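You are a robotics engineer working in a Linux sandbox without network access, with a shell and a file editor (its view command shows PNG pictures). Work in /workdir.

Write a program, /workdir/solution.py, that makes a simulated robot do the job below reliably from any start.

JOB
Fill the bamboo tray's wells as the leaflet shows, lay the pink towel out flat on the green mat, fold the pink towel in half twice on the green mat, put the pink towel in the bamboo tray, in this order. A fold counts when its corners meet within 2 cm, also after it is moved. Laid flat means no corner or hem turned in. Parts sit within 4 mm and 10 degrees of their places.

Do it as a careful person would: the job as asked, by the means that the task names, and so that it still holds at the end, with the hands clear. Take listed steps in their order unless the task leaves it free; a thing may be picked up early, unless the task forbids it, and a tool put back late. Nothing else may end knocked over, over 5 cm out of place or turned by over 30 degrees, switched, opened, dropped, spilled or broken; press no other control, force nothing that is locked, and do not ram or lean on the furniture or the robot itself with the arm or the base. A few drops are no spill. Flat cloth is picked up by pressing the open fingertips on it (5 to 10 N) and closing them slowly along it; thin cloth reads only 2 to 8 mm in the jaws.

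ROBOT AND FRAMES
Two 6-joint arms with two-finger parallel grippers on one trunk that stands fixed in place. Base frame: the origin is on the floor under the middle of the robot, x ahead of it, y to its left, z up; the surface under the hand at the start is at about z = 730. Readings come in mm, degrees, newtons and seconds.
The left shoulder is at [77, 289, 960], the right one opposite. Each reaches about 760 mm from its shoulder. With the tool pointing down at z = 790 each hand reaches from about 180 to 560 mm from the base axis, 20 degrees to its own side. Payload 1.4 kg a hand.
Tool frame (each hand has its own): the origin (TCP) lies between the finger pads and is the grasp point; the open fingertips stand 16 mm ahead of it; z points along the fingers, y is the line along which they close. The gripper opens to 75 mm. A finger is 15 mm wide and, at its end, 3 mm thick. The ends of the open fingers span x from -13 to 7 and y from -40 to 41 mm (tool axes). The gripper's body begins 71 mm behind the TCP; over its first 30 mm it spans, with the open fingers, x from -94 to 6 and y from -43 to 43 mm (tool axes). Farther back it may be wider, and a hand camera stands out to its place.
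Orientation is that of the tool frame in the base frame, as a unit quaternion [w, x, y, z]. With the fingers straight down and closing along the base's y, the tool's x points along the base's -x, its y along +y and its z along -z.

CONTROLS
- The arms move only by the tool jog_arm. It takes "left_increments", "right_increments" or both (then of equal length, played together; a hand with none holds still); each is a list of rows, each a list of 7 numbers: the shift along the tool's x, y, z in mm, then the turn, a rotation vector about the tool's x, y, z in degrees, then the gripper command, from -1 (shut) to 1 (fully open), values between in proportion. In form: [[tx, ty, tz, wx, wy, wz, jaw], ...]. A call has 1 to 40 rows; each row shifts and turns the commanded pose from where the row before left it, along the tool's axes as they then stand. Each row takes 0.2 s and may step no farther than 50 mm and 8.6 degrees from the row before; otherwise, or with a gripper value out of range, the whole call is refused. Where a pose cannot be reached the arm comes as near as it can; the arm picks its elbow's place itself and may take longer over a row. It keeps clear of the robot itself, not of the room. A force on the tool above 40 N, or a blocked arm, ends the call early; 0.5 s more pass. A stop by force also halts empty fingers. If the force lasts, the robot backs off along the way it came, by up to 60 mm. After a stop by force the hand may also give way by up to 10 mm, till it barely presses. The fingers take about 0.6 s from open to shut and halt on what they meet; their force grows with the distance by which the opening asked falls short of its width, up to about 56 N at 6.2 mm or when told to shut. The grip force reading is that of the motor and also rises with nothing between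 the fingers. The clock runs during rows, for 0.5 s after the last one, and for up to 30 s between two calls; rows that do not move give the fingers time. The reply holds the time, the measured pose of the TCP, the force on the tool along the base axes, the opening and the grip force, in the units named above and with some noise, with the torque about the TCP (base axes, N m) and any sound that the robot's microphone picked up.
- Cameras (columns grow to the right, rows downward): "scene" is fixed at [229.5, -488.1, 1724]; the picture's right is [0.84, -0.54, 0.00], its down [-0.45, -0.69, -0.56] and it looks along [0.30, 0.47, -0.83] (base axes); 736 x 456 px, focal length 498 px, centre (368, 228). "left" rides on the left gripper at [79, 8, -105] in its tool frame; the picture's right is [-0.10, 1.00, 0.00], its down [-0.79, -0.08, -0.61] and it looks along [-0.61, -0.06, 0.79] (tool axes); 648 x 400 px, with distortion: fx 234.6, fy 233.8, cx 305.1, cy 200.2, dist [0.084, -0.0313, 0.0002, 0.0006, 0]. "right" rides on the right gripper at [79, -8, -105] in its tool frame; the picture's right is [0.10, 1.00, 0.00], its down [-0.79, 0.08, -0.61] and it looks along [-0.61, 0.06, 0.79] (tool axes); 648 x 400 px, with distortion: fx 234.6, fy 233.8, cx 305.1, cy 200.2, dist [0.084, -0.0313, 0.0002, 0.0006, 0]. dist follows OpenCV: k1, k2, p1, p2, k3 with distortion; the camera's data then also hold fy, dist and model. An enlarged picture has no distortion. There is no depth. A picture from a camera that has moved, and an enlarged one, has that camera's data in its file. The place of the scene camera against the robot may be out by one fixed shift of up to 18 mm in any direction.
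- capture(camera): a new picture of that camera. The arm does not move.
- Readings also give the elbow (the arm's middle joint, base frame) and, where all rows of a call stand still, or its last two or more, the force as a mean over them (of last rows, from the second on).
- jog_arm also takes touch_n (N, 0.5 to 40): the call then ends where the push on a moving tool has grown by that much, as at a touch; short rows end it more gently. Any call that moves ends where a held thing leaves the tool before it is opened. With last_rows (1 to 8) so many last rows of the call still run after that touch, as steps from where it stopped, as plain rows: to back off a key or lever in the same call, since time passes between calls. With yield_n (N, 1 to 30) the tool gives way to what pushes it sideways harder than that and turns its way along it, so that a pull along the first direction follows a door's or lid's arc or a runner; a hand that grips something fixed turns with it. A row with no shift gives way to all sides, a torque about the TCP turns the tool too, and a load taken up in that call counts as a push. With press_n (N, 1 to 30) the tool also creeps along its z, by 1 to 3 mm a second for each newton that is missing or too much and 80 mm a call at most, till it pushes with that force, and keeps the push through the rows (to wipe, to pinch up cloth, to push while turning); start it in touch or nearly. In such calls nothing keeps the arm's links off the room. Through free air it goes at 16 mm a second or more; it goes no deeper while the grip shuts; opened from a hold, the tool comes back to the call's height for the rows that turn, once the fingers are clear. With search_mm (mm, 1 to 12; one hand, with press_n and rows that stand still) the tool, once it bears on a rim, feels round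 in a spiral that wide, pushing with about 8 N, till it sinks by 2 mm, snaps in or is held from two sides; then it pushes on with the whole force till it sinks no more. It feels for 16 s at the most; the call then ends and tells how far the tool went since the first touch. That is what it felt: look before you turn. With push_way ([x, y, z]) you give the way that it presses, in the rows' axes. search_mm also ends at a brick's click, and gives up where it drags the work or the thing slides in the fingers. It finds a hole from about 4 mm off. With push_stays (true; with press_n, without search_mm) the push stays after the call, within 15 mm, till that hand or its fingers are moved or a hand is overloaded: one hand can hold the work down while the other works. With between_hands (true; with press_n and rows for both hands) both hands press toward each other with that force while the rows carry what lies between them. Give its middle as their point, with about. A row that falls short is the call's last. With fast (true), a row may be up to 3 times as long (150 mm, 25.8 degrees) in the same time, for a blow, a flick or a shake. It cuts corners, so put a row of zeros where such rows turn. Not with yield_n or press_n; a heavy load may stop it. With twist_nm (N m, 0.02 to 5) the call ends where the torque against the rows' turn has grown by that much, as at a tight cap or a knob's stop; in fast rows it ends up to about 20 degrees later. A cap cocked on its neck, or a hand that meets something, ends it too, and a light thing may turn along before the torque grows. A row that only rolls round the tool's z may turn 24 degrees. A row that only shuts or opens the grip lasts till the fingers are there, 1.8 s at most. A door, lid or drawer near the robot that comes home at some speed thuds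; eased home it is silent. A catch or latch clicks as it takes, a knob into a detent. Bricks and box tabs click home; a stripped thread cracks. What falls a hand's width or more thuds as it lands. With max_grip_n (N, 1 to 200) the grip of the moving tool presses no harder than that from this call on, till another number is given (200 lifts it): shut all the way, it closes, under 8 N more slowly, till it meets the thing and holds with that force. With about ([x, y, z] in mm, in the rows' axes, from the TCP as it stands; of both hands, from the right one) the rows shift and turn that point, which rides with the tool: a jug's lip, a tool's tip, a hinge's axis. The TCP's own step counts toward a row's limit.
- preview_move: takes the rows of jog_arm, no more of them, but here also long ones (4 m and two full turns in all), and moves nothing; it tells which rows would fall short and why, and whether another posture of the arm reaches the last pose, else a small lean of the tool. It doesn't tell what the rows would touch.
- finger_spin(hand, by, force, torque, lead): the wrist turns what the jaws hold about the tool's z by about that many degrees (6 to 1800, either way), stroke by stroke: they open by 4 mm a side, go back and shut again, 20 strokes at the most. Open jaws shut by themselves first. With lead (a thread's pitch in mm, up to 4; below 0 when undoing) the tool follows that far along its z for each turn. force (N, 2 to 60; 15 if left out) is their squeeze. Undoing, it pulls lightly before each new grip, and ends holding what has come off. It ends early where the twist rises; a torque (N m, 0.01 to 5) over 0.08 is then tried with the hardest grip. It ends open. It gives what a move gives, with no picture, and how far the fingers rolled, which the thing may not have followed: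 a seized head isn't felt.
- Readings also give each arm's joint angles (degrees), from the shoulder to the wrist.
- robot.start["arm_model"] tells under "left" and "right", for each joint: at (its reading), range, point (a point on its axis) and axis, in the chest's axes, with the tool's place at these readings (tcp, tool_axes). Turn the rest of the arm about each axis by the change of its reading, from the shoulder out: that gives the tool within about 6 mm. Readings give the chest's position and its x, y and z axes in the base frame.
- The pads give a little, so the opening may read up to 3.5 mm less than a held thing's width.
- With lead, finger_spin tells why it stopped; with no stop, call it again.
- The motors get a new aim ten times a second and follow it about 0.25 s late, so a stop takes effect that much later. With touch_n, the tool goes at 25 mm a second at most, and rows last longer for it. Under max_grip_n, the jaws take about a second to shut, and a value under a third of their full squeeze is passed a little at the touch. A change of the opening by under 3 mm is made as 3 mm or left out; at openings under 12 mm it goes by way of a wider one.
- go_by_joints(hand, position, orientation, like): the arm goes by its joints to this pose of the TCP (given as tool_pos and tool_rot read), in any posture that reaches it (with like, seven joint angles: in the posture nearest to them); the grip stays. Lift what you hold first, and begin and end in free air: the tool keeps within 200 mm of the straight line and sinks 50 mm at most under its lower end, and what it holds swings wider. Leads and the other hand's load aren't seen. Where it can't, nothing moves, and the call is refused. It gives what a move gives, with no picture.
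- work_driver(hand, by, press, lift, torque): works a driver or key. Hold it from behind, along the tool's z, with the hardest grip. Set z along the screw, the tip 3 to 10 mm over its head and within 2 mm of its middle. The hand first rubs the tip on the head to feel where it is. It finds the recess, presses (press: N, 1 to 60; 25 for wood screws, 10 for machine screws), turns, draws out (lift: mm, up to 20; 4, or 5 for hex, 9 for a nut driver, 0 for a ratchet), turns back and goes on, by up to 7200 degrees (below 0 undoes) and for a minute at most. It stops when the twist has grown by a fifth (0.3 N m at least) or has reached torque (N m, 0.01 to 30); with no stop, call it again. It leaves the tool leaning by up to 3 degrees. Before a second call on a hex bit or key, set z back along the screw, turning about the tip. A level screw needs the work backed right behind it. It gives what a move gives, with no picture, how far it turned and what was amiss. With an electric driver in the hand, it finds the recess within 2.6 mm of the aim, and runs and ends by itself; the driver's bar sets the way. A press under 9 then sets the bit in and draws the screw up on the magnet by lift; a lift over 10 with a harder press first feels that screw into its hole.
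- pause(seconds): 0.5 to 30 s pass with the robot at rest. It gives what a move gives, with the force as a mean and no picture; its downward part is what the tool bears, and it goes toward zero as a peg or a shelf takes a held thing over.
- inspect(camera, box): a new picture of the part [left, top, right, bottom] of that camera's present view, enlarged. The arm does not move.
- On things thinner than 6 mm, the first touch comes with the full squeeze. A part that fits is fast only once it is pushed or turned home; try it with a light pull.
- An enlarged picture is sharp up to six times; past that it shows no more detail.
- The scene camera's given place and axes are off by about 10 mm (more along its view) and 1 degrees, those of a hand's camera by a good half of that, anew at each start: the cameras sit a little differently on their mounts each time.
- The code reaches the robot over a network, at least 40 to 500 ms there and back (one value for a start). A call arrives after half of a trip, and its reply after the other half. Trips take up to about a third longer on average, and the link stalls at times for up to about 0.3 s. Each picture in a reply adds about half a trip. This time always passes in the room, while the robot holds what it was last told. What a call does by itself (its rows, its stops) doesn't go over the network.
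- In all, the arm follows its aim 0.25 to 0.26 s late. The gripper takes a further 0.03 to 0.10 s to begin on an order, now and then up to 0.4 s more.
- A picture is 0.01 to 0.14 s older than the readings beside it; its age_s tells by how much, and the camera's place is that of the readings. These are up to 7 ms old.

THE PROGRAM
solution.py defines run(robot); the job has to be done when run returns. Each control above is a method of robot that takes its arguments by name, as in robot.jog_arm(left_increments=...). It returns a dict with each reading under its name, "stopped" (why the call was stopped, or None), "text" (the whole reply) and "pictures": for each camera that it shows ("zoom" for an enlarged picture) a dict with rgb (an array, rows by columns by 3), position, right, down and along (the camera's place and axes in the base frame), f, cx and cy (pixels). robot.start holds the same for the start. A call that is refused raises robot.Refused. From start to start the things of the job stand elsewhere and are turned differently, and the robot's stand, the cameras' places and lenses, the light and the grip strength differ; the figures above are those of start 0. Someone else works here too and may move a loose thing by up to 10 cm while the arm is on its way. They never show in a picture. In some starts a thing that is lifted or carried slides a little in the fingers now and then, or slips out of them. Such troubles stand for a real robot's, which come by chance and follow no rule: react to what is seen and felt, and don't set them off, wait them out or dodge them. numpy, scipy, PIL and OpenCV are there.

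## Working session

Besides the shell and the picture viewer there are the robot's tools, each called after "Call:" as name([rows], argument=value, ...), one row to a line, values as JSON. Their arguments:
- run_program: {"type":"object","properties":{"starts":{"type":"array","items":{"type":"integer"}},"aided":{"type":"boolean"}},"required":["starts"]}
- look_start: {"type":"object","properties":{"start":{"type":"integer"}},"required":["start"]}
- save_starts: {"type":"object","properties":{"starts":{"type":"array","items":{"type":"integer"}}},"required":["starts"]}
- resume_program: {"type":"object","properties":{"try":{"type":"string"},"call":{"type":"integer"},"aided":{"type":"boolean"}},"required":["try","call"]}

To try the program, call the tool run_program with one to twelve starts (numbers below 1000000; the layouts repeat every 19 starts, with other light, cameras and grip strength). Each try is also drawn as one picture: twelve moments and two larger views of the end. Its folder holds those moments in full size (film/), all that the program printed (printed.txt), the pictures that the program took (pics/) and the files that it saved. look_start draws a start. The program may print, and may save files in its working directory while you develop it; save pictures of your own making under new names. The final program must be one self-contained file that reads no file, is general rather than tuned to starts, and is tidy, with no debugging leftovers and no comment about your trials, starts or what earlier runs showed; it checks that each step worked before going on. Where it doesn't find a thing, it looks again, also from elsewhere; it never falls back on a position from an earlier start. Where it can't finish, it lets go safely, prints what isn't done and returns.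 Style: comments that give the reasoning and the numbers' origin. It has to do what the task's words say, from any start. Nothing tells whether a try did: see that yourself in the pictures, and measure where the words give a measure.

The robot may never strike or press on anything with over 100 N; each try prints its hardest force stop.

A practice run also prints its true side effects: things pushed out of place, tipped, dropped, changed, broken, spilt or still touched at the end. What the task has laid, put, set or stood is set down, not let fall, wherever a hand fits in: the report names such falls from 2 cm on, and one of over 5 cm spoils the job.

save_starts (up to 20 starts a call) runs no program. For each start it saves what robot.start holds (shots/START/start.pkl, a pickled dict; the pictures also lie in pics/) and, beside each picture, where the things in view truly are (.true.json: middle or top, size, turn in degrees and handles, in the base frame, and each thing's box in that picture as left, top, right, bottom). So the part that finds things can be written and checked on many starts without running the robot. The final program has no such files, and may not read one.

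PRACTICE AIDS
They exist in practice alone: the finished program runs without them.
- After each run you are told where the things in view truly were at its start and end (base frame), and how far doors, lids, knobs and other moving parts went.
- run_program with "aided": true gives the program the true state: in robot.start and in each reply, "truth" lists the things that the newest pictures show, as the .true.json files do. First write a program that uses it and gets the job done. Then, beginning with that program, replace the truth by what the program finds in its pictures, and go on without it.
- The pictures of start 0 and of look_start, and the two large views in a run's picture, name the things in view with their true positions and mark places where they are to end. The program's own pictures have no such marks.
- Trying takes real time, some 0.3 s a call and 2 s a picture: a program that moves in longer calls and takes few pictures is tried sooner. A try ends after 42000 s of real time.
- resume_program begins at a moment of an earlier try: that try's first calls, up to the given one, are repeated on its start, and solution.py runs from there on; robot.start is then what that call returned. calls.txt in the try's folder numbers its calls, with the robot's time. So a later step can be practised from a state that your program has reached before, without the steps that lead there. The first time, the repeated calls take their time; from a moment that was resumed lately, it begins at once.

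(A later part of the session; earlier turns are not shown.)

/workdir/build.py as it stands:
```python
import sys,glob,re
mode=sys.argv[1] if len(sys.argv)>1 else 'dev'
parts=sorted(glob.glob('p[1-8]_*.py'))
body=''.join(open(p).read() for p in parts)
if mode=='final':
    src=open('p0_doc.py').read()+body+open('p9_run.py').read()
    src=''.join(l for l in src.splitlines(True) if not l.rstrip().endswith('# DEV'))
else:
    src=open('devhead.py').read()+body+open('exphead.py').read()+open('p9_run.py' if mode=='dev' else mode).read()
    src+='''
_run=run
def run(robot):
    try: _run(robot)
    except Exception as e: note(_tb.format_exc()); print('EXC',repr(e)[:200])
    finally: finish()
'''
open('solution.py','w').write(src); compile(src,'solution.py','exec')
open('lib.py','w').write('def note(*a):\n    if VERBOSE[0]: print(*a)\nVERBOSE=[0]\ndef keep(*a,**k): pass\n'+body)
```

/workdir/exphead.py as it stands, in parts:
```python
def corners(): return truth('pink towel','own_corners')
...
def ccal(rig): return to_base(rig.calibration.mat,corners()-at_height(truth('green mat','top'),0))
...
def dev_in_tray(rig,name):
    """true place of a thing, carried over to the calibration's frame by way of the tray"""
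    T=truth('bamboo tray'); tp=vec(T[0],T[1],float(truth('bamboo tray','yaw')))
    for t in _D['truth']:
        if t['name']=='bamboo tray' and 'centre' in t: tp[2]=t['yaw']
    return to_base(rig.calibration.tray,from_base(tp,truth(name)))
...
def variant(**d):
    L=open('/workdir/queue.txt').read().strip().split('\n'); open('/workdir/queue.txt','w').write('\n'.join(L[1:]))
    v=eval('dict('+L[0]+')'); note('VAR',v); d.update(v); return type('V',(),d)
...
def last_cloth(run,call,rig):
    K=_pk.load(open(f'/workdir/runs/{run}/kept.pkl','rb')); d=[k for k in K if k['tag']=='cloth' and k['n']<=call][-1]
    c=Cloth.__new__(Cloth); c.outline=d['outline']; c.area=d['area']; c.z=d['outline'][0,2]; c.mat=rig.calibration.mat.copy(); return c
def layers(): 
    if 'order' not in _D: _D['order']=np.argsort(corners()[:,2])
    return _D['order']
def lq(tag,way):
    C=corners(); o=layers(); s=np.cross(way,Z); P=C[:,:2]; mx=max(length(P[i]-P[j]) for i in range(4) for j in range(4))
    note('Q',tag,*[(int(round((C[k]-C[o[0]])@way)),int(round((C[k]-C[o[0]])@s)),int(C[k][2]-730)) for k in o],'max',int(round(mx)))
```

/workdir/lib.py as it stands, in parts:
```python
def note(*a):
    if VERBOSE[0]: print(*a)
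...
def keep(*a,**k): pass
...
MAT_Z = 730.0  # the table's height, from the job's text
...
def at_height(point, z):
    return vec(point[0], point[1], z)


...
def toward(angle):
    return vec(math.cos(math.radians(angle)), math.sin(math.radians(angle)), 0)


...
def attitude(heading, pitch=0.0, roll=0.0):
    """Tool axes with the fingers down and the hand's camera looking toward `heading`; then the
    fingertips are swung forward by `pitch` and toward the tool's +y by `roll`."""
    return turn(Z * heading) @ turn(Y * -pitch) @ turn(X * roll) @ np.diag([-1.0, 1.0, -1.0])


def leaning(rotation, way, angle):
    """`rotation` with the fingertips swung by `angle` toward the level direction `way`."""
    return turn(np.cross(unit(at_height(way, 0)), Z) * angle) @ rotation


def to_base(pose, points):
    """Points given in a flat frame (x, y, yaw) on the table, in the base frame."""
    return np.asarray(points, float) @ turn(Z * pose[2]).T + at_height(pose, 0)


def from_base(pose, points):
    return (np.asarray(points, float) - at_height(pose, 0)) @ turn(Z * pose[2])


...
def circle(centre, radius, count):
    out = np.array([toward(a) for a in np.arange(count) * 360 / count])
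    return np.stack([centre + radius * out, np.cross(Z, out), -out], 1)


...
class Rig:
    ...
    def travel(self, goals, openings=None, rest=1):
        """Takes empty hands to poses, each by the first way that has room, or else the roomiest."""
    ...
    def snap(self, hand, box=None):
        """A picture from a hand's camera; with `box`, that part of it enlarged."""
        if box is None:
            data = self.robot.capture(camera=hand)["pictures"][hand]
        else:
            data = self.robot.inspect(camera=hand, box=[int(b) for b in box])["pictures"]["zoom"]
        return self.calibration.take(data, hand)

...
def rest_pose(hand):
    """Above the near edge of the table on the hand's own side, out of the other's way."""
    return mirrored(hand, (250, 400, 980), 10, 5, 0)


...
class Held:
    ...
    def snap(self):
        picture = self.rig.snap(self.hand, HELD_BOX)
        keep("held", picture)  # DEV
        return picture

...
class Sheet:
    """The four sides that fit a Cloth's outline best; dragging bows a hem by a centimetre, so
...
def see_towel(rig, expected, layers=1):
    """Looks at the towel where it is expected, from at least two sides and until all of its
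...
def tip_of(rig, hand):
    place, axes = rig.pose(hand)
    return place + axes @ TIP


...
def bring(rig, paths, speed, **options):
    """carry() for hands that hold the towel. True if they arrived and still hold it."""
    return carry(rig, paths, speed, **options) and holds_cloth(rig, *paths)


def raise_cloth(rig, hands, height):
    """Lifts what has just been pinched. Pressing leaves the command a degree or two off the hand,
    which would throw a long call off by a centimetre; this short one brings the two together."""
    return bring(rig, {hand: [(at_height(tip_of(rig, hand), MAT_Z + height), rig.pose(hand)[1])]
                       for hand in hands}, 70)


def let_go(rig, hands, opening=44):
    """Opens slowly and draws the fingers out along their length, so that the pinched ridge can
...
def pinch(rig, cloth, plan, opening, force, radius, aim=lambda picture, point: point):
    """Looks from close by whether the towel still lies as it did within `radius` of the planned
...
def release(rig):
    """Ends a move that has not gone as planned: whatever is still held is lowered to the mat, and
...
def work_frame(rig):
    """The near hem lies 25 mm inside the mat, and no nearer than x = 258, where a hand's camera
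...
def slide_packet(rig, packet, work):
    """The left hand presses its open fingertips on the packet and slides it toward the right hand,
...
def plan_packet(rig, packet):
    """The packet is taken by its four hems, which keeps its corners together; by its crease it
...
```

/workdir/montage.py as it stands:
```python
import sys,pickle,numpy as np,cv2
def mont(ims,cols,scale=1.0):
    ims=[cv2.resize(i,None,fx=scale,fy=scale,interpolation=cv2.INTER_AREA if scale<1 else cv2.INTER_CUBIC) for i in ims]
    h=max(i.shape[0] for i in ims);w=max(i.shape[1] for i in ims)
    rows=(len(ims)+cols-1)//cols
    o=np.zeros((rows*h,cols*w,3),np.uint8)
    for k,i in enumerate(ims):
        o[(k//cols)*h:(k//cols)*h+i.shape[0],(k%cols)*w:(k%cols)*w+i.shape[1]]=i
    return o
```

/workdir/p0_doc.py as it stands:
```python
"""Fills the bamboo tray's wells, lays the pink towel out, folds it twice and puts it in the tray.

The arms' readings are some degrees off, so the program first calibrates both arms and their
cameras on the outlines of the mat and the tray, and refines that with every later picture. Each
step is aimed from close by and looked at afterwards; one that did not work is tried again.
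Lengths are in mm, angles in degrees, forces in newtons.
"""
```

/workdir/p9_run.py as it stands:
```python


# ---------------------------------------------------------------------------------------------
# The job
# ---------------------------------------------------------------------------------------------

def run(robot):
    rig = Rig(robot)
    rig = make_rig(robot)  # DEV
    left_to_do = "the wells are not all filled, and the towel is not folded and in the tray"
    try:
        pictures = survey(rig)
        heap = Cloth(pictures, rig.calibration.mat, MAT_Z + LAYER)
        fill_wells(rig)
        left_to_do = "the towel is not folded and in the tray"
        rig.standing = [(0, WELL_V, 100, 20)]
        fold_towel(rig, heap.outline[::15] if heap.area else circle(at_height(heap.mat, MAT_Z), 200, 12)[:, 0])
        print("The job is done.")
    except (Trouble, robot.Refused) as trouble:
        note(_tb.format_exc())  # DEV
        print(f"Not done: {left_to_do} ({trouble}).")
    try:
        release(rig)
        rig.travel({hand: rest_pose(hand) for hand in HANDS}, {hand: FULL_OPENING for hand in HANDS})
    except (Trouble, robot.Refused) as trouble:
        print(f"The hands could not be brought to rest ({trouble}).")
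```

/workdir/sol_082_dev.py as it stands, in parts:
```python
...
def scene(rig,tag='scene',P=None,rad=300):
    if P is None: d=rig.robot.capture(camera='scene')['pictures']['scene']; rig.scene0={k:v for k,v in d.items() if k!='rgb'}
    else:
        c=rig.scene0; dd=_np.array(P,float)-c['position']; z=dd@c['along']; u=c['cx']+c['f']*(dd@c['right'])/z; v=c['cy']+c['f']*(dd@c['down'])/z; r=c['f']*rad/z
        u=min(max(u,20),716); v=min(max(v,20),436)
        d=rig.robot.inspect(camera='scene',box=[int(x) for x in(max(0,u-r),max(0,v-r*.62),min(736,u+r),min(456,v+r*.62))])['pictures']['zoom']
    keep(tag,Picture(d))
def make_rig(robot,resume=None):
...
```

```bash
cd /workdir && cat p1_base.py p3_move.py
```

```text
import collections
import itertools
import math

import cv2
import numpy as np
from scipy import ndimage
from scipy.sparse import csgraph

# ---------------------------------------------------------------------------------------------
# Geometry. Millimetres, degrees and newtons; base frame unless a name says otherwise.
# ---------------------------------------------------------------------------------------------

HANDS = ("left", "right")
X, Y, Z = np.eye(3)
MAT_Z = 730.0  # the table's height, from the job's text
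TIP_AHEAD = 16.0  # the fingertips stand this far ahead of the TCP, from the job's text


class Trouble(Exception):
    """A step that cannot be finished; the text says why."""


def vec(*numbers):
    return np.array(numbers, float)


def length(v):
    return np.linalg.norm(v, axis=-1)


def unit(v):
    return v / (length(v)[..., None] + 1e-9)


def at_height(point, z):
    return vec(point[0], point[1], z)


def bearing(v):
    return math.degrees(math.atan2(v[1], v[0]))


def toward(angle):
    return vec(math.cos(math.radians(angle)), math.sin(math.radians(angle)), 0)


def wrap(angle, period=360.0):
    return (angle + period / 2) % period - period / 2


def ramp(x, zero, one):
    """0 at `zero`, 1 at `one`, linear between and flat outside."""
    return np.clip((x - zero) / (one - zero), 0, 1)


def turn(rotation_vector):
    return cv2.Rodrigues(np.radians(np.asarray(rotation_vector, float)))[0]


def turn_vector(rotation):
    """Inverse of turn(), for turns of less than half a circle."""
    axis = (rotation - rotation.T)[[2, 0, 1], [1, 2, 0]] / 2
    return unit(axis) * math.degrees(math.atan2(length(axis), (np.trace(rotation) - 1) / 2))


def from_quaternion(q):
    angle = 2 * math.atan2(length(vec(*q[1:])), q[0])
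    return turn(unit(vec(*q[1:])) * math.degrees(angle))


def attitude(heading, pitch=0.0, roll=0.0):
    """Tool axes with the fingers down and the hand's camera looking toward `heading`; then the
    fingertips are swung forward by `pitch` and toward the tool's +y by `roll`."""
    return turn(Z * heading) @ turn(Y * -pitch) @ turn(X * roll) @ np.diag([-1.0, 1.0, -1.0])


def leaning(rotation, way, angle):
    """`rotation` with the fingertips swung by `angle` toward the level direction `way`."""
    return turn(np.cross(unit(at_height(way, 0)), Z) * angle) @ rotation


def to_base(pose, points):
    """Points given in a flat frame (x, y, yaw) on the table, in the base frame."""
    return np.asarray(points, float) @ turn(Z * pose[2]).T + at_height(pose, 0)


def from_base(pose, points):
    return (np.asarray(points, float) - at_height(pose, 0)) @ turn(Z * pose[2])


# ---------------------------------------------------------------------------------------------
# The arms. The links are the distances between the joint points of robot.start["arm_model"].
# ---------------------------------------------------------------------------------------------

ARM_BASE = {"left": vec(60, 300, 960), "right": vec(60, -300, 960)}
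BEAM_FRONT, BEAM_TOP = 135.0, 900.0  # the beam that carries the arms
SHOULDER_OUT, UPPER_ARM, FOREARM, WRIST_LINK = 20.0, 264.0, vec(-60, 0, 245), 74.0
WRIST_TO_TCP = vec(44, 0, 166.2)
CAMERA_AT = {"left": vec(79, 8, -105), "right": vec(79, -8, -105)}
# The joints' ranges less a few degrees for the calibration offsets. The elbow is straight at 14
# degrees and is kept well short of that, where the arm would be weak along its length.
JOINT_LOW = vec(-135, -80, 26, -85, -80, -113)
JOINT_HIGH = vec(135, 110, 160, 85, 80, 113)


def forward(hand, q):
    """The TCP's place and axes at these joint angles."""
    axes = turn(Z * q[0])
    place = ARM_BASE[hand] + axes[:, 0] * SHOULDER_OUT
    for angle, link in zip(q[1:4], (Z * UPPER_ARM, FOREARM, Z * WRIST_LINK)):
        axes = axes @ turn(Y * angle)
        place = place + axes @ link
    axes = axes @ turn(X * q[4]) @ turn(Z * q[5])
    return place + axes @ WRIST_TO_TCP, axes


def inverse(hand, place, axes):
    """Joint angles for a pose, elbow up; a pose too far away gives a straight elbow."""
    wrist = place - axes @ WRIST_TO_TCP - ARM_BASE[hand]
    yaw = bearing(wrist)
    m = turn(Z * -yaw) @ axes
    pitch = math.atan2(m[0, 2], m[2, 2]) % (2 * math.pi)
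    out = math.hypot(wrist[0], wrist[1]) - SHOULDER_OUT - WRIST_LINK * math.sin(pitch)
    up = wrist[2] - WRIST_LINK * math.cos(pitch)
    forearm = math.hypot(FOREARM[0], FOREARM[2])
    bend = math.acos(max(-1, min(1, (out**2 + up**2 - UPPER_ARM**2 - forearm**2)
                                 / (2 * UPPER_ARM * forearm))))
    shoulder = math.atan2(out, up) - math.atan2(forearm * math.sin(bend),
                                                UPPER_ARM + forearm * math.cos(bend))
    elbow = bend - math.atan2(FOREARM[0], FOREARM[2])
    side, roll = math.asin(max(-1, min(1, -m[1, 2]))), math.atan2(m[1, 0], m[1, 1])
    return vec(yaw, *np.degrees([shoulder, elbow, pitch - shoulder - elbow, side, roll]))


def joint_room(q):
    """Degrees to the nearest joint limit; below zero the pose is out of reach."""
    return float(np.minimum(q - JOINT_LOW, JOINT_HIGH - q).min())


def behind_beam(points, eye):
    """Whether the beam hides the points from a camera at `eye`."""
    part = np.clip((BEAM_TOP + 5 - points[..., 2]) / (eye[2] - points[..., 2]), 0, 1)
    return points[..., 0] + part * (eye[0] - points[..., 0]) < BEAM_FRONT + 12


# ---------------------------------------------------------------------------------------------
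# Moving. All poses here are true ones; the calibration turns them into the robot's own.
# ---------------------------------------------------------------------------------------------

# How far friction leaves each joint behind its command, measured on moves through free air.
LAG = vec(0.08, 0.28, 0.2, 0.42, 0.35, 0.42)
ROW_SECONDS, ROWS_A_CALL = 0.2, 40
FULL_OPENING = 75.0
PARTS_TOP = 816.0  # no part stands higher, in the tray or in its well
# The hand's bulk in tool axes, from the job's text: fingertips, the corners of the gripper's
# body with its rails, the camera, and the wrist's motors.
HAND_POINTS = np.array(
    [(x, y, 16) for x in (-13, 7) for y in (-12, 12)]
    + [(x, y, z) for x in (-94, 6) for y in (-55, 55) for z in (-71, -101)]
    + [(x, y, z) for x in (62, 102) for y in (-28, 28) for z in (-85, -128)]
    + [(-44 + x, y, -180) for x, y in ((-70, 0), (70, 0), (0, -70), (0, 70))], float)


def eased(count):
    """`count` fractions up to 1 that speed up over the first two rows and slow down over the last
    three, so that the soft joints do not overshoot and what hangs in the hand does not swing."""
    k = np.arange(count)
    speed = np.minimum(1, np.minimum((k + 1) / 2.5, (count - k) / 3.5))
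    return np.cumsum(speed) / speed.sum()


class Rig:
    """The robot, with what is known about it and the table."""

    def __init__(self, robot):
        self.robot = robot
        self.calibration = Calibration(robot.start)
        self.leaflet = None
        self.standing = [(0, 0, *TRAY_HALF)]  # where parts stand in the tray: u, v and half sizes
        self.joints, self.width, self.jaw, self.aim = {}, {}, {}, {}
        self._read(robot.start)
        for hand in HANDS:
            self.aim[hand] = self.joints[hand]
            self.jaw[hand] = min(self.width[hand] + 0.5, FULL_OPENING)

    def _read(self, reply):
        self.reply = reply
        for hand in HANDS:
            if hand + "_tool_pos" in reply:
                self.joints[hand] = inverse(hand, vec(*reply[hand + "_tool_pos"]),
                                            from_quaternion(reply[hand + "_tool_rot"]))
                self.width[hand] = reply[hand + "_width"]

    def pose(self, hand):
        return forward(hand, self.joints[hand] + self.calibration.offsets(hand))

    def joints_for(self, hand, place, axes):
        return inverse(hand, place, axes) - self.calibration.offsets(hand)

    def room(self, hand, place, axes):
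        """How freely the hand can take this pose: the least of its joints' room (degrees) and of
        half its distance (mm) from the things around. Below zero it can't."""
        q = self.joints_for(hand, place, axes)
        if joint_room(q) < 0:
            return joint_room(q)
        points = place + HAND_POINTS @ axes.T
        # The robot keeps its hands off the beam by its own readings, and 11 mm farther than here.
        read_place, read_axes = forward(hand, q)
        both = np.vstack([points, read_place + HAND_POINTS @ read_axes.T - 11 * X])
        gaps = [np.maximum(both[:, 0] - BEAM_FRONT - 15, both[:, 2] - BEAM_TOP - 10).min(),
                points[4:, 2].min() - MAT_Z - 8]
        # It does not keep the camera off the shoulder and the upper arm, 55 mm in radius.
        upper_arm = UPPER_ARM * (turn(Z * q[0]) @ turn(Y * q[1]))[:, 2]
        from_shoulder = points - ARM_BASE[hand]
        part = np.clip(from_shoulder @ upper_arm / UPPER_ARM**2, 0, 1)
        gaps.append(length(from_shoulder - part[:, None] * upper_arm).min() - 80)
        if self.leaflet is not None:
            # It leans back by about 25 degrees and is 265 mm high; 15 mm are kept from it.
            u, v, z = from_base(self.leaflet, points).T
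            gaps.append(np.max([0.4 * (z - MAT_Z) - u, abs(v) - LEAFLET_HALF,
                                z - MAT_Z - 265], 0).min() - 15)
        u, v, z = from_base(self.calibration.tray, points[4:]).T
        for at_u, at_v, half_u, half_v, top in [(0, 0, *TRAY_HALF, RACK_Z)] + [
                (*box, PARTS_TOP) for box in self.standing]:
            gaps.append(np.max([abs(u - at_u) - half_u, abs(v - at_v) - half_v, z - top], 0).min() - 6)
        return min(joint_room(q), min(gaps) / 2)

    def _rows(self, hand, joint_rows, openings):
        """jog_arm rows that lead the joints through these angles. Each joint is commanded ahead
        by its lag, to the side that it moves to. Also gives how far each joint last went one way."""
        before = self.joints[hand]
        lead, run = self.aim[hand] - before, np.zeros(6)
        place, axes = forward(hand, before + lead)
        rows = []
        for q, opening in zip(joint_rows, openings):
            step = q - before
            run = np.where(step * run < 0, 0, run) + step
            lead = lead + (LAG * np.sign(step) - lead) * (1 - np.exp(-abs(step) / 0.2))
            new_place, new_axes = forward(hand, q + lead)
            rows.append([*((new_place - place) @ axes), *turn_vector(axes.T @ new_axes),
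                         2 * opening / FULL_OPENING - 1])
            before, place, axes = q, new_place, new_axes
        self.aim[hand], self.jaw[hand] = before + lead, openings[-1]
        return [[round(float(number), 4) for number in row] for row in rows], run

    def play(self, joint_rows, openings=None, rest=0, **options):
        """Runs rows of joint angles for one hand or both, then `rest` still rows. `openings`
        gives a hand's opening in mm, as one number or one for each row. True if nothing stopped it."""
        rows, runs = {}, {}
        for hand, qs in joint_rows.items():
            opening = np.broadcast_to((openings or {}).get(hand, self.jaw[hand]), len(qs))
            rows[hand], runs[hand] = self._rows(hand, [*qs] + [qs[-1]] * rest,
                                                [*opening] + [opening[-1]] * rest)
        for first in range(0, len(qs) + rest, ROWS_A_CALL):
            self._read(self.robot.jog_arm(**{hand + "_increments": some[first:first + ROWS_A_CALL]
                                             for hand, some in rows.items()}, **options))
            if self.reply["stopped"]:
                break
        # The command itself is not reported. After a stop or a press it is where the hand is;
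        # otherwise a joint that has been moving shows by how much the reckoning has drifted.
        for hand, run in runs.items():
            lead, due = self.aim[hand] - self.joints[hand], LAG * np.sign(run)
            lead = np.where(abs(run) > 1, due + np.clip((lead - due) / 2, -LAG, LAG),
                            np.clip(lead, -1.5 * LAG, 1.5 * LAG))
            self.aim[hand] = self.joints[hand] + lead * (not self.reply["stopped"]
                                                         and "press_n" not in options)
        return not self.reply["stopped"]

    def move(self, paths, speed=150.0, openings=None, rest=0, **options):
        """Leads one hand or both in straight lines through lists of poses, equally many for each.
        `speed` is in mm a second; turning by a degree takes as long as going 5 mm."""
        keys = {hand: [self.pose(hand), *poses] for hand, poses in paths.items()}
        legs = np.max([[max(length(b[0] - a[0]), 5 * length(turn_vector(a[1].T @ b[1])), 1e-3)
                        for a, b in zip(poses, poses[1:])] for poses in keys.values()], 0)
        steady = legs.sum() / (speed * ROW_SECONDS)
        count = math.ceil(steady + min(2.2, 2 * steady))
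        phases = np.interp(eased(count) * legs.sum(), np.r_[0, np.cumsum(legs)],
                           range(len(legs) + 1))
        joint_rows = {hand: [] for hand in keys}
        for hand, poses in keys.items():
            for phase in phases:
                leg = min(int(phase), len(legs) - 1)
                (a, a_axes), (b, b_axes), part = poses[leg], poses[leg + 1], phase - leg
                q = self.joints_for(hand, a + part * (b - a),
                                    a_axes @ turn(part * turn_vector(a_axes.T @ b_axes)))
                if joint_room(q) < min(-3, joint_room(self.joints[hand]) - 1):
                    note("out of reach", hand, a + part * (b - a), q)  # DEV
                    raise Trouble(f"the way is out of the {hand} arm's reach")
                joint_rows[hand].append(q)
        return self.play(joint_rows, openings, rest, **options)

    def _arc(self, hand, goal, count, bulge):
        """Joint angles from here to the goal's, which always stays within reach. The way is lifted
        where it would dip below the lower of its ends, and bulges (outward, upward) in its middle."""
        start, rows = self.joints[hand], []
        floor = min(forward(hand, start)[0][2], forward(hand, goal)[0][2], 900)
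        for part in eased(count):
            q = start + part * (goal - start)
            place, axes = forward(hand, q)
            place = at_height(place, max(place[2], floor))
            rows.append(inverse(hand, place + math.sin(math.pi * part)
                                * (bulge[0] * toward(q[0]) + bulge[1] * Z), axes))
        return rows

    def travel(self, goals, openings=None, rest=1):
        """Takes empty hands to poses, each by the first way that has room, or else the roomiest."""
        ways = {}
        for hand, pose in goals.items():
            goal, options = self.joints_for(hand, *pose), []
            enough = min(0, self.room(hand, *self.pose(hand)), self.room(hand, *pose)) - 1
            for bulge in ((0, 0), (0, 60), (60, 40), (-60, 60), (120, 60), (60, 140), (-60, 140)):
                options.append((min(self.room(hand, *forward(hand, q + self.calibration.offsets(hand)))
                                    for q in self._arc(hand, goal, 20, bulge)), bulge))
                if options[-1][0] >= enough:
                    break
            if len(options) > 1: note("bulge", hand, options)  # DEV
            ways[hand] = goal, max(options)[1]
        for count in range(3, 120):
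            joint_rows, longest = {}, 0
            for hand, (goal, bulge) in ways.items():
                joint_rows[hand] = self._arc(hand, goal, count, bulge)
                poses = [forward(hand, q) for q in [self.joints[hand], *joint_rows[hand]]]
                longest = max([longest] + [max(length(b[0] - a[0]) / 44,
                                               length(turn_vector(a[1].T @ b[1])) / 6.8)
                                           for a, b in zip(poses, poses[1:])])
            if longest <= 1:  # rows stay short of jog_arm's limits, with the lead added
                break
        if not self.play(joint_rows, openings, rest):
            raise Trouble("an arm was stopped on its way: " + self.reply["stopped"])

    def settle(self, goals, within=1.0, tries=4):
        """Corrects until the readings put the fingertips within so many mm of their goals."""
        for _ in range(tries):
            off = {hand: [pose] for hand, pose in goals.items()
                   if length(self.pose(hand)[0] - pose[0]) > within}
            if not off:
                return
            self.move(off, speed=60)

    def shift(self, offsets, speed=100.0, **options):
        """Moves hands by offsets, without turning them."""
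        return self.move({hand: [(self.pose(hand)[0] + offset, self.pose(hand)[1])]
                          for hand, offset in offsets.items()}, speed, **options)

    def grip(self, openings, **options):
        """Only opens or shuts: each hand goes through its openings (mm), one a row."""
        openings = {hand: np.atleast_1d(some) for hand, some in openings.items()}
        return self.play({hand: [self.joints[hand]] * len(some) for hand, some in openings.items()},
                         openings, **options)

    def snap(self, hand, box=None):
        """A picture from a hand's camera; with `box`, that part of it enlarged."""
        if box is None:
            data = self.robot.capture(camera=hand)["pictures"][hand]
        else:
            data = self.robot.inspect(camera=hand, box=[int(b) for b in box])["pictures"]["zoom"]
        return self.calibration.take(data, hand)

    def look(self, hand):
        """A whole picture with the hand itself blacked out, placed by the edges it shows."""
        picture = self.snap(hand)
        picture.rgb[picture.hand_mask(self.width[hand])] = 0
        self.calibration.loosen_tray()
        picture.fitted = self.calibration.observe(picture)
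        keep("look", picture)  # DEV
        return picture

    def close_up(self, picture, points, margin):
        """An enlarged picture of the points, from where the whole `picture` was just taken."""
        pixels = picture.project(np.asarray(points))
        low = np.clip(pixels.min(0) - margin, 0, picture.size - 40)
        high = np.clip(pixels.max(0) + margin, low + 40, picture.size)
        close = self.snap(picture.hand, [*low, *high])
        keep("close", close)  # DEV
        return close


# ---------------------------------------------------------------------------------------------
# The first look round
# ---------------------------------------------------------------------------------------------

SIDE = {"left": 1, "right": -1}
TIPS_BOX = (195, 110, 415, 246)  # holds both open fingertips wherever the camera sits on its mount
# Views for the left hand, mirrored for the right: place, heading, pitch and roll. They are high
# above the table, on its near half, and differ in every joint so that the offsets show.
SURVEY_VIEWS = (((260, 210, 1000), 0, 8, 0), ((330, 330, 990), -50, 10, 12),
                ((300, 170, 960), 35, 5, -12), ((370, 260, 930), -10, 12, 0))
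SPARE_VIEWS = (((300, 480, 1000), -20, 12, 0), ((380, 180, 1020), 60, 15, 0))


def mirrored(hand, place, heading, pitch, roll):
    s = SIDE[hand]
    return vec(*place) * (1, s, 1), attitude(s * heading, pitch, s * roll)


def rest_pose(hand):
    """Above the near edge of the table on the hand's own side, out of the other's way."""
    return mirrored(hand, (250, 400, 980), 10, 5, 0)


def fit_best(calibration, part, spread, guesses, pictures, outline):
    """Fits the pictures from each guess of the mat's or the tray's pose. Gives, best first, how
    many points of that outline fitted and the calibration that goes with it."""
    before, fits = (calibration.state, calibration.cov), []
    for guess in guesses:
        calibration.state, calibration.cov = before[0].copy(), before[1].copy()
        calibration.forget(part, spread, guess)
        fitted = calibration.observe(*pictures)
        fits.append((fitted[outline], calibration.state, calibration.cov))
    calibration.state, calibration.cov = before
    note("fits", guesses, [int(fit[0]) for fit in fits])  # DEV
    return sorted(fits, key=lambda fit: -fit[0])


def adopt(calibration, fit, pictures):
    calibration.state, calibration.cov = fit[1:]
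    for picture in pictures:
        calibration.observe(picture)


def fit_mat(rig, pictures):
    """Finds the mat and fits it to the pictures. Uncalibrated views disagree by centimetres, so
    besides the best placement the best one square to the robot is tried, for either hand's views."""
    guesses = [find_mat(pictures, range(-20, 21, 2)), find_mat(pictures, [0])]
    guesses += [find_mat([p for p in pictures if p.hand == hand], [0]) for hand in HANDS]
    guesses = [guess for k, guess in enumerate(guesses)
               if all(length((guess - other) * (1, 1, 6)) > 30 for other in guesses[:k])]
    best = fit_best(rig.calibration, Calibration.MAT, (25, 25, 3), guesses, pictures, 0)[0]
    found = best[0] > 35 * len(pictures)  # a true fit has 60 points a picture or more
    if found:
        adopt(rig.calibration, best, pictures)
    return found


def fit_tray(rig, pictures):
    """Finds the tray anew and fits it to the pictures. The end with the wells is the one at which
    clearly more of their rims fit."""
    pose = find_tray(pictures)
    if pose is None:
        return False
    best, other = fit_best(rig.calibration, Calibration.TRAY, (15, 15, 4),
                           [pose, pose - 180 * Z], pictures, 2)
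    found = best[0] > 30 + 1.5 * other[0]
    if found:
        adopt(rig.calibration, best, pictures)
    return found


def refit_tray(rig, pictures):
    """Fits a tray that has been shifted. Its wells may be filled by now, so the end that has them
    is taken to point about as it did."""
    pose = find_tray(pictures)
    if pose is not None:
        pose[2] = rig.calibration.tray[2] + wrap(pose[2] - rig.calibration.tray[2], 180)
        best, = fit_best(rig.calibration, Calibration.TRAY, (15, 15, 4), [pose], pictures, 1)
        if best[0] > 30 * len(pictures):
            adopt(rig.calibration, best, pictures)


def survey(rig):
    """Calibrates both hands and finds the mat, the tray and the leaflet. Gives the pictures."""
    calibration = rig.calibration
    pictures, tip_views, uncalibrated = [], {hand: [] for hand in HANDS}, set(HANDS)
    for number, view in enumerate(SURVEY_VIEWS + SPARE_VIEWS, 1):
        rig.travel({hand: mirrored(hand, *view) for hand in HANDS},
                   {hand: FULL_OPENING for hand in HANDS}, rest=2)
        for hand in HANDS:
            pictures.append(rig.snap(hand))
            if hand in uncalibrated:
                tip_views[hand].append(rig.snap(hand, TIPS_BOX))
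        if number < len(SURVEY_VIEWS):
            continue
        for hand in sorted(uncalibrated):
            tips = find_fingertips(tip_views[hand])
            if tips is not None and calibration.fit_fingertips(tip_views[hand][-1], tips):
                uncalibrated.remove(hand)
        for picture in pictures:
            calibration.pose(picture)
            if picture.hand not in uncalibrated:
                picture.rgb[picture.hand_mask(FULL_OPENING)] = 0
        if not uncalibrated and fit_mat(rig, pictures) and fit_tray(rig, pictures):
            rig.leaflet = find_leaflet(pictures)
            for picture in pictures: keep("survey", picture)  # DEV
            return pictures
    raise Trouble("the fingertips, the mat or the tray could not be made out")


def other(hand):
    return HANDS[hand == "left"]


def near_other(hand, point):
    """Whether a hand over this point would come too near the other one at its rest."""
    return length((point - rest_pose(other(hand))[0])[:2]) < 230


def look_over(rig, points, earlier=(), hands=HANDS):
    """Takes an empty hand to where its camera sees the most of the points, as steeply as it can
    and from another side than the earlier pictures did, and gives the picture."""
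    middle, options = points.mean(0), []
    for hand in hands:
        radial = bearing(middle - ARM_BASE[hand])
        mount, mount_axes = rig.calibration.camera_in_tool(hand)
        for swing, back, height in itertools.product((0, -35, 35, -70, 70), (30, 110, 190, 270),
                                                     (380, 310)):
            eye = at_height(middle, MAT_Z + height) - back * toward(radial + swing)
            # The picture is clear of the fingers from the tool's axis to 38 degrees ahead of it.
            axes = attitude(radial + swing, math.degrees(math.atan2(back, height)) - 19)
            pose = eye - axes @ mount, axes
            if rig.room(hand, *pose) < 3 or near_other(hand, pose[0]):
                continue
            local = (points - eye) @ axes @ mount_axes
            across, down = local[:, 0] / local[:, 2], local[:, 1] / local[:, 2]
            seen = ((abs(across) < 1.1) & (down > -0.76) & ~behind_beam(points, eye)
                    & (down < np.where(abs(across) < 0.15, 0.3, -0.15)))
            fresh = min([length(eye - picture.place) for picture in earlier] + [220]) / 220
            options.append((seen.mean() + 0.6 * fresh - back / 1000 - abs(swing) / 700
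                            - length(pose[0] - rig.pose(hand)[0]) / 4000, hand, pose))
    if not options:
        raise Trouble("no camera can be brought over the place to be looked at")
    _, hand, pose = max(options, key=lambda option: option[0])
    rig.travel({hand: pose, other(hand): rest_pose(other(hand))}, {hand: FULL_OPENING}, rest=2)
    return rig.look(hand)
```

```bash
cd /workdir && cat exp_put.py && cat lg last kv.py && ./lg 089_start7 'Q |PINCH|PUT|SLID|W ' 200; ls runs/089_start7 runs/089_start7/film
```

```text
def run(robot):
    V=variant(run='082_start7',call=283)
    rig=make_rig(robot,(V.run,V.call)); cloth=last_cloth(V.run,V.call,rig); packet=Sheet(cloth,Y); work=work_frame(rig)
    for k in range(3):
        middle,way=put_away(rig,cloth,packet,work); release(rig)
        cloth=see_towel(rig,circle(middle,130,12)[:,0],4); packet=Sheet(cloth,way); dev_sheet(rig,3,cloth,packet)
        if in_tray(rig,cloth): break
    keep('tray',view_tray(rig)); note('MID',from_base(rig.calibration.tray,dev_in_tray(rig,'pink towel')))
#!/bin/bash
# lg run [pattern] : log without noise
f=$(ls -d /workdir/runs/*$1 | tail -1); grep -v -e ' observe ' -e ' fits ' $f/log.txt | grep -E "${2:-.}" | cut -c1-${3:-200}
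#!/bin/bash
# last n regex [width]: logs of the last n runs
for f in $(ls -d /workdir/runs/* | tail -$1); do echo "== $(basename $f)"; grep -v -e ' observe ' -e ' fits ' $f/log.txt | grep -E "$2" | cut -c1-${3:-200}; done
"""kept.pkl viewer: kv.py run [sel] [cols] [width]; sel = tag names or indices (comma list, a:b ranges)"""
import sys,pickle,glob,numpy as np,cv2
import lib
from montage import mont
def folder(s):
    g=sorted(glob.glob('/workdir/runs/*'+s)) if not s[0].isdigit() or '_' not in s else sorted(glob.glob('/workdir/runs/'+s))
    return g[-1]
def kept(s):
    out=[]
    for d in pickle.load(open(folder(s)+'/kept.pkl','rb')):
        p=lib.Picture.__new__(lib.Picture); p.__dict__.update(d); p.rgb=cv2.imdecode(d['rgb'],1).astype(np.float32); out.append(p)
    return out
def u8(a): return np.ascontiguousarray(np.clip(a,0,255).astype(np.uint8))
def save(name,rgb): cv2.imwrite('/workdir/v/'+name+'.png',u8(rgb)[:,:,::-1])
def tr(p,name,key='centre'):
    for t in p.truth or []:
        if t['name']==name and key in t: return np.array(t[key])
def label(im,text):
    im=u8(im); cv2.putText(im,text,(4,16),0,0.55,(0,0,0),3); cv2.putText(im,text,(4,16),0,0.55,(255,255,0),1); return im
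def select(K,sel):
    idx=[]
    for s in sel.split(','):
        if ':' in s: idx+=list(range(len(K)))[slice(*[int(x) if x else None for x in s.split(':')])]
        elif s.lstrip('-').isdigit(): idx.append(int(s)%len(K))
        else: idx+=[i for i,p in enumerate(K) if p.tag.startswith(s)]
    return sorted(set(idx))
if __name__=='__main__':
    K=kept(sys.argv[1])
    if len(sys.argv)<3: print(' '.join(f'{i}:{p.tag}#{p.n}' for i,p in enumerate(K))); sys.exit()
    idx=select(K,sys.argv[2]); cols=int(sys.argv[3]) if len(sys.argv)>3 else 3; w=int(sys.argv[4]) if len(sys.argv)>4 else 500
    save('a',mont([label(cv2.resize(K[i].rgb,None,fx=w/K[i].rgb.shape[1],fy=w/K[i].rgb.shape[1],interpolation=cv2.INTER_AREA),f'{i} {K[i].tag} #{K[i].n}') for i in idx],cols))
#283 0s PUT inf 90 86.5 15.2
#286 479s SLIDE (array([426.6, 130. , 730. ]), np.float64(138.4769976546546)) -90 [386.7 261.1 754.9]
#287 485s SLID [417.9 131.7 744.9] [-0.6, 2.8, 5.2]
#292 494s SHEET 3 area 30 L [225. 204.] W [144. 139.] gaps [9. 7. 9. 4.] wav 3.2 mid [419. 127.] dir -148
#292 494s Q seen (0, 0, 3) (0, -12, 7) (27, -1, 15) (10, 0, 21) max 28
#292 494s PUT 0.0 90 -148.3 15.0
#301 512s PINCH right pressed [-1.6 -1.4  8.2] w 74.9  c3[62. -7.  3.] c2[ 62. -17.  21.]
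#303 520s PINCH right shut [11.  12.  10.5] w 10.9  c1[ 48. -35.  19.] c3[ 51. -32.   7.]
#307 537s W 9.0
#311 544s Q free (0, 0, 8) (26, 18, 8) (-9, 74, 8) (10, 16, 19) max 75
#315 552s SHEET 3 area 30 L [208. 217.] W [156. 126.] gaps [12. 13. 13.  7.] wav 10.5 mid [ 429. -206.] dir 15
#315 552s Q seen (0, 0, 8) (26, 18, 8) (-9, 74, 8) (10, 16, 19) max 75
runs/089_start7:
calls.txt
film
film.png
kept.pkl
log.txt
pics
printed.txt
solution.py
states.pkl

runs/089_start7/film:
00_469s.png
01_469s.png
02_494s.png
03_494s.png
04_494s.png
05_520s.png
06_520s.png
07_548s.png
08_548s.png
09_548s.png
10_557s.png
11_557s.png
```

```bash
cd /workdir && python kv.py 089_start7 && python kv.py 089_start7 above,shut,free,tray 2 640; cat runs/089_start7/calls.txt | tail -32 | cut -c1-150
```

```text
0:look#290 1:look#292 2:cloth#292 3:look#295 4:above#299 5:shut#303 6:free#311 7:look#313 8:look#315 9:cloth#315 10:look#317 11:tray#317
286 479.0 s jog_arm
287 485.1 s jog_arm
288 486.9 s jog_arm
289 489.7 s jog_arm
290 489.9 s capture
291 493.9 s jog_arm
292 494.0 s capture
293 497.9 s jog_arm
294 502.4 s jog_arm
295 502.6 s capture
296 504.7 s jog_arm
297 505.8 s jog_arm
298 506.7 s jog_arm
299 506.9 s capture
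300 509.3 s jog_arm
301 511.6 s jog_arm
302 520.1 s jog_arm
303 520.3 s capture
304 521.9 s jog_arm
305 530.6 s jog_arm
306 532.5 s jog_arm
307 536.8 s jog_arm
308 539.5 s jog_arm
309 541.8 s jog_arm
310 543.5 s jog_arm
311 543.7 s capture
312 548.2 s jog_arm
313 548.4 s capture
314 552.4 s jog_arm
315 552.5 s capture
316 556.6 s jog_arm
317 556.8 s capture
```

View /workdir/v/a.png

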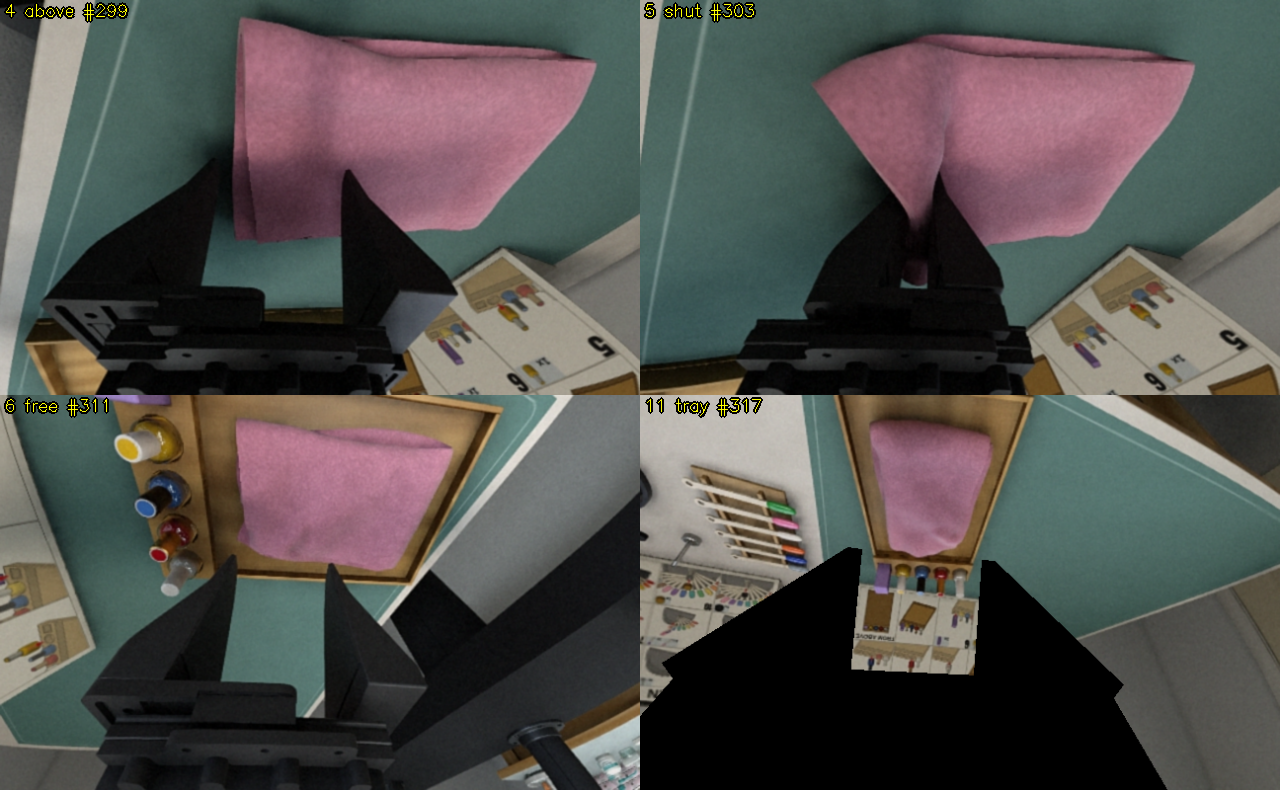

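```bash
cd /workdir && cat > exp_put2.py <<'EOF'
def st(rig,tag,way,P=None):
    keep(tag,rig.snap('right'),tip=tip_of(rig,'right'),width=rig.width['right']); C=ccal(rig); t=tip_of(rig,'right'); s=np.cross(way,Z)
    note('ST',tag,'w',rig.width['right'],'z',round(t[2]-730),*[(int((C[k]-t)@way),int((C[k]-t)@s),int(C[k][2]-t[2])) for k in layers()])
    if P is not None: scene(rig,'s'+tag,P,170)
def run(robot):
    V=variant(run='082_start7',call=283,side=69,inset=32,op=74,lay=((10,175,12),(40,140,12),(85,105,12),(133,60,12),(155,27,12)),stops=(2,3),pics=False,force=8)
    rig=make_rig(robot,(V.run,V.call)); cloth=last_cloth(V.run,V.call,rig); packet=Sheet(cloth,Y); work=work_frame(rig)
    rig.snap('left'); layers(); lq('first',packet.along)
    if plan_packet(rig,packet)[0].cost>15:
        middle,way=slide_packet(rig,packet,work); release(rig)
        cloth=see_towel(rig,circle(middle,130,12)[:,0],4); packet=Sheet(cloth,way); lq('slid',packet.along)
    plan,side,first,last=plan_packet(rig,packet); note('PUT',plan.cost,side,first,last)
    off=69-V.side
    plan=plan._replace(point=plan.point-off*packet.across+(32-V.inset)*packet.along)
    def stage(crease,heading,ahead,z,lean=12):
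        return (at_height(crease+ahead*toward(heading)-off*toward(heading-90),MAT_Z+z),leaning(attitude(heading+side),-toward(heading),lean))
    rig.travel({"left": rest_pose("left")})
    pinch(rig,cloth,plan,V.op,V.force,200); raise_cloth(rig,['right'],35)
    goal = to_base(rig.calibration.tray, (0, -26, MAT_Z))
    start, end = packet.corners[0].mean(0), goal - 106 * toward(last)
    way = [stage(start, first, 140, 90), stage(start, first, 90, 155), stage(start, first, 50, 215)]
    way += [stage(start + part * (end - start), first + part * (last - first), 50 * (1 - part), 240) for part in (0.2, 0.4, 0.6, 0.8, 1)]
    bring(rig, {"right": way}, 130, rest=3); st(rig,'hang',toward(last),goal+120*Z if V.pics else None)
    k0=0
    for k in (*V.stops,len(V.lay)-1):
        bring(rig,{'right':[stage(end,last,*s) for s in V.lay[k0:k+1]]},100,rest=1); k0=k+1; st(rig,f'lay{k}',toward(last),goal+50*Z if V.pics else None)
    let_go(rig,['right'],54); st(rig,'free',toward(last),goal if V.pics else None); lq('free',toward(last))
    note('MID',from_base(rig.calibration.tray,dev_in_tray(rig,'pink towel')))
EOF
cat > queue.txt <<'EOF'
pics=True
side=47
side=60,lay=((10,175,12),(40,140,12),(90,108,5),(140,78,-15),(158,55,-25),(158,27,-20)),stops=(3,4)
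EOF
python build.py exp_put2.py
```

```text
(no output)
```

Call:
resume_program(try="082_start7", call=283, aided=true)

```text
start 7: the program ran to its end; ended at 551 s after 40 calls; force stops 0; side effects: none; picture: runs/090_start7/film.png
truly, at the start (base frame, mm): base coat bottle middle [501.0, -246.0, 772.0], turned -76.0 degrees; colour coat bottle middle [426.0, -213.0, 772.0], turned -76.0 degrees; gloss coat bottle middle [351.0, -181.0, 772.0], turned -76.0 degrees; nail oil bottle middle [481.0, -148.0, 772.0], turned -76.0 degrees; sanding block middle [370.0, -277.0, 772.0], turned -76.0 degrees; pink towel middle [501.0, 299.0, 754.0], its own corners [[580.0, 365.0, 733.0], [453.0, 321.0, 733.0], [381.0, 274.0, 733.0], [647.0, 277.0, 737.0]], 26% lying open; green mat top [560.0, 65.0, 730.0], turned 90.0 degrees; bamboo tray top [429.0, -213.0, 735.0], turned -76.0 degrees; swatch stick middle [524.0, -468.0, 748.0], turned 89.0 degrees; swatch stick middle [558.0, -468.0, 748.0], turned 90.0 degrees; swatch stick middle [591.0, -468.0, 748.0], turned 91.0 degrees; bamboo tray middle [455.0, -206.0, 743.0], turned -76.0 degrees; stick rest middle [610.0, -470.0, 737.0], turned -90.0 degrees; swatch stick middle [629.0, -468.0, 748.0], turned 89.0 degrees; fan stand middle [575.0, -685.0, 762.0], turned -90.0 degrees
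truly, at the end (base frame, mm): base coat bottle middle [568.0, -97.0, 775.0], turned -76.0 degrees; colour coat bottle middle [579.0, -135.0, 775.0], turned -76.0 degrees; gloss coat bottle middle [588.0, -175.0, 775.0], turned -76.0 degrees; nail oil bottle middle [598.0, -212.0, 775.0], turned -76.0 degrees; sanding block middle [606.0, -249.0, 775.0], turned -75.0 degrees; pink towel middle [431.0, -201.0, 748.0], its own corners [[510.0, -123.0, 742.0], [534.0, -125.0, 745.0], [521.0, -126.0, 753.0], [510.0, -131.0, 738.0]], 26% lying open; green mat top [560.0, 65.0, 730.0], turned 90.0 degrees; bamboo tray top [430.0, -213.0, 735.0], turned -76.0 degrees; bamboo tray middle [455.0, -206.0, 743.0], turned -76.0 degrees; swatch stick middle [524.0, -468.0, 748.0], turned 89.0 degrees; swatch stick middle [558.0, -468.0, 748.0], turned 90.0 degrees; swatch stick middle [591.0, -468.0, 748.0], turned 91.0 degrees; swatch stick middle [629.0, -468.0, 748.0], turned 89.0 degrees; leaflet middle [802.0, -81.0, 863.0], turned -83.0 degrees; stick rest middle [610.0, -470.0, 737.0], turned -90.0 degrees; swatch stick middle [663.0, -468.0, 748.0], turned 90.0 degrees
```

Call:
resume_program(try="082_start7", call=283, aided=true)

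```text
start 7: the program ran to its end; ended at 542 s after 34 calls; force stops 0; side effects: none; picture: runs/091_start7/film.png
truly, at the start (base frame, mm): base coat bottle middle [501.0, -246.0, 772.0], turned -76.0 degrees; colour coat bottle middle [426.0, -213.0, 772.0], turned -76.0 degrees; gloss coat bottle middle [351.0, -181.0, 772.0], turned -76.0 degrees; nail oil bottle middle [481.0, -148.0, 772.0], turned -76.0 degrees; sanding block middle [370.0, -277.0, 772.0], turned -76.0 degrees; pink towel middle [501.0, 299.0, 754.0], its own corners [[580.0, 365.0, 733.0], [453.0, 321.0, 733.0], [381.0, 274.0, 733.0], [647.0, 277.0, 737.0]], 26% lying open; green mat top [560.0, 65.0, 730.0], turned 90.0 degrees; bamboo tray top [429.0, -213.0, 735.0], turned -76.0 degrees; swatch stick middle [524.0, -468.0, 748.0], turned 89.0 degrees; swatch stick middle [558.0, -468.0, 748.0], turned 90.0 degrees; swatch stick middle [591.0, -468.0, 748.0], turned 91.0 degrees; bamboo tray middle [455.0, -206.0, 743.0], turned -76.0 degrees; stick rest middle [610.0, -470.0, 737.0], turned -90.0 degrees; swatch stick middle [629.0, -468.0, 748.0], turned 89.0 degrees; fan stand middle [575.0, -685.0, 762.0], turned -90.0 degrees
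truly, at the end (base frame, mm): base coat bottle middle [568.0, -97.0, 775.0], turned -76.0 degrees; colour coat bottle middle [579.0, -135.0, 775.0], turned -76.0 degrees; gloss coat bottle middle [588.0, -175.0, 775.0], turned -76.0 degrees; nail oil bottle middle [598.0, -212.0, 775.0], turned -76.0 degrees; sanding block middle [606.0, -249.0, 775.0], turned -75.0 degrees; pink towel middle [424.0, -206.0, 748.0], its own corners [[497.0, -123.0, 743.0], [527.0, -124.0, 742.0], [516.0, -135.0, 754.0], [504.0, -133.0, 738.0]], 27% lying open; green mat top [560.0, 65.0, 730.0], turned 90.0 degrees; bamboo tray top [430.0, -213.0, 735.0], turned -76.0 degrees; bamboo tray middle [455.0, -206.0, 743.0], turned -76.0 degrees; swatch stick middle [524.0, -468.0, 748.0], turned 89.0 degrees; swatch stick middle [558.0, -468.0, 748.0], turned 90.0 degrees; swatch stick middle [591.0, -468.0, 748.0], turned 91.0 degrees; leaflet middle [802.0, -81.0, 863.0], turned -83.0 degrees; swatch stick middle [629.0, -468.0, 748.0], turned 89.0 degrees; stick rest middle [610.0, -470.0, 737.0], turned -90.0 degrees; swatch stick middle [663.0, -468.0, 748.0], turned 90.0 degrees
```

Call:
resume_program(try="082_start7", call=283, aided=true)

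```text
start 7: the program ran to its end; ended at 559 s after 35 calls; force stops 0; side effects: none; picture: runs/092_start7/film.png
truly, at the start (base frame, mm): base coat bottle middle [501.0, -246.0, 772.0], turned -76.0 degrees; colour coat bottle middle [426.0, -213.0, 772.0], turned -76.0 degrees; gloss coat bottle middle [351.0, -181.0, 772.0], turned -76.0 degrees; nail oil bottle middle [481.0, -148.0, 772.0], turned -76.0 degrees; sanding block middle [370.0, -277.0, 772.0], turned -76.0 degrees; pink towel middle [501.0, 299.0, 754.0], its own corners [[580.0, 365.0, 733.0], [453.0, 321.0, 733.0], [381.0, 274.0, 733.0], [647.0, 277.0, 737.0]], 26% lying open; green mat top [560.0, 65.0, 730.0], turned 90.0 degrees; bamboo tray top [429.0, -213.0, 735.0], turned -76.0 degrees; swatch stick middle [524.0, -468.0, 748.0], turned 89.0 degrees; swatch stick middle [558.0, -468.0, 748.0], turned 90.0 degrees; swatch stick middle [591.0, -468.0, 748.0], turned 91.0 degrees; bamboo tray middle [455.0, -206.0, 743.0], turned -76.0 degrees; stick rest middle [610.0, -470.0, 737.0], turned -90.0 degrees; swatch stick middle [629.0, -468.0, 748.0], turned 89.0 degrees; fan stand middle [575.0, -685.0, 762.0], turned -90.0 degrees
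truly, at the end (base frame, mm): base coat bottle middle [568.0, -97.0, 775.0], turned -76.0 degrees; colour coat bottle middle [579.0, -135.0, 775.0], turned -76.0 degrees; gloss coat bottle middle [588.0, -175.0, 775.0], turned -76.0 degrees; nail oil bottle middle [598.0, -212.0, 775.0], turned -76.0 degrees; sanding block middle [606.0, -249.0, 775.0], turned -75.0 degrees; pink towel middle [445.0, -195.0, 747.0], its own corners [[527.0, -113.0, 742.0], [543.0, -118.0, 761.0], [533.0, -119.0, 758.0], [520.0, -120.0, 738.0]], 27% lying open; green mat top [560.0, 65.0, 730.0], turned 90.0 degrees; bamboo tray top [430.0, -213.0, 735.0], turned -76.0 degrees; bamboo tray middle [455.0, -206.0, 743.0], turned -76.0 degrees; swatch stick middle [524.0, -468.0, 748.0], turned 89.0 degrees; swatch stick middle [558.0, -468.0, 748.0], turned 90.0 degrees; swatch stick middle [591.0, -468.0, 748.0], turned 91.0 degrees; swatch stick middle [629.0, -468.0, 748.0], turned 89.0 degrees; leaflet middle [802.0, -81.0, 863.0], turned -83.0 degrees; stick rest middle [610.0, -470.0, 737.0], turned -90.0 degrees; swatch stick middle [663.0, -468.0, 748.0], turned 90.0 degrees
```

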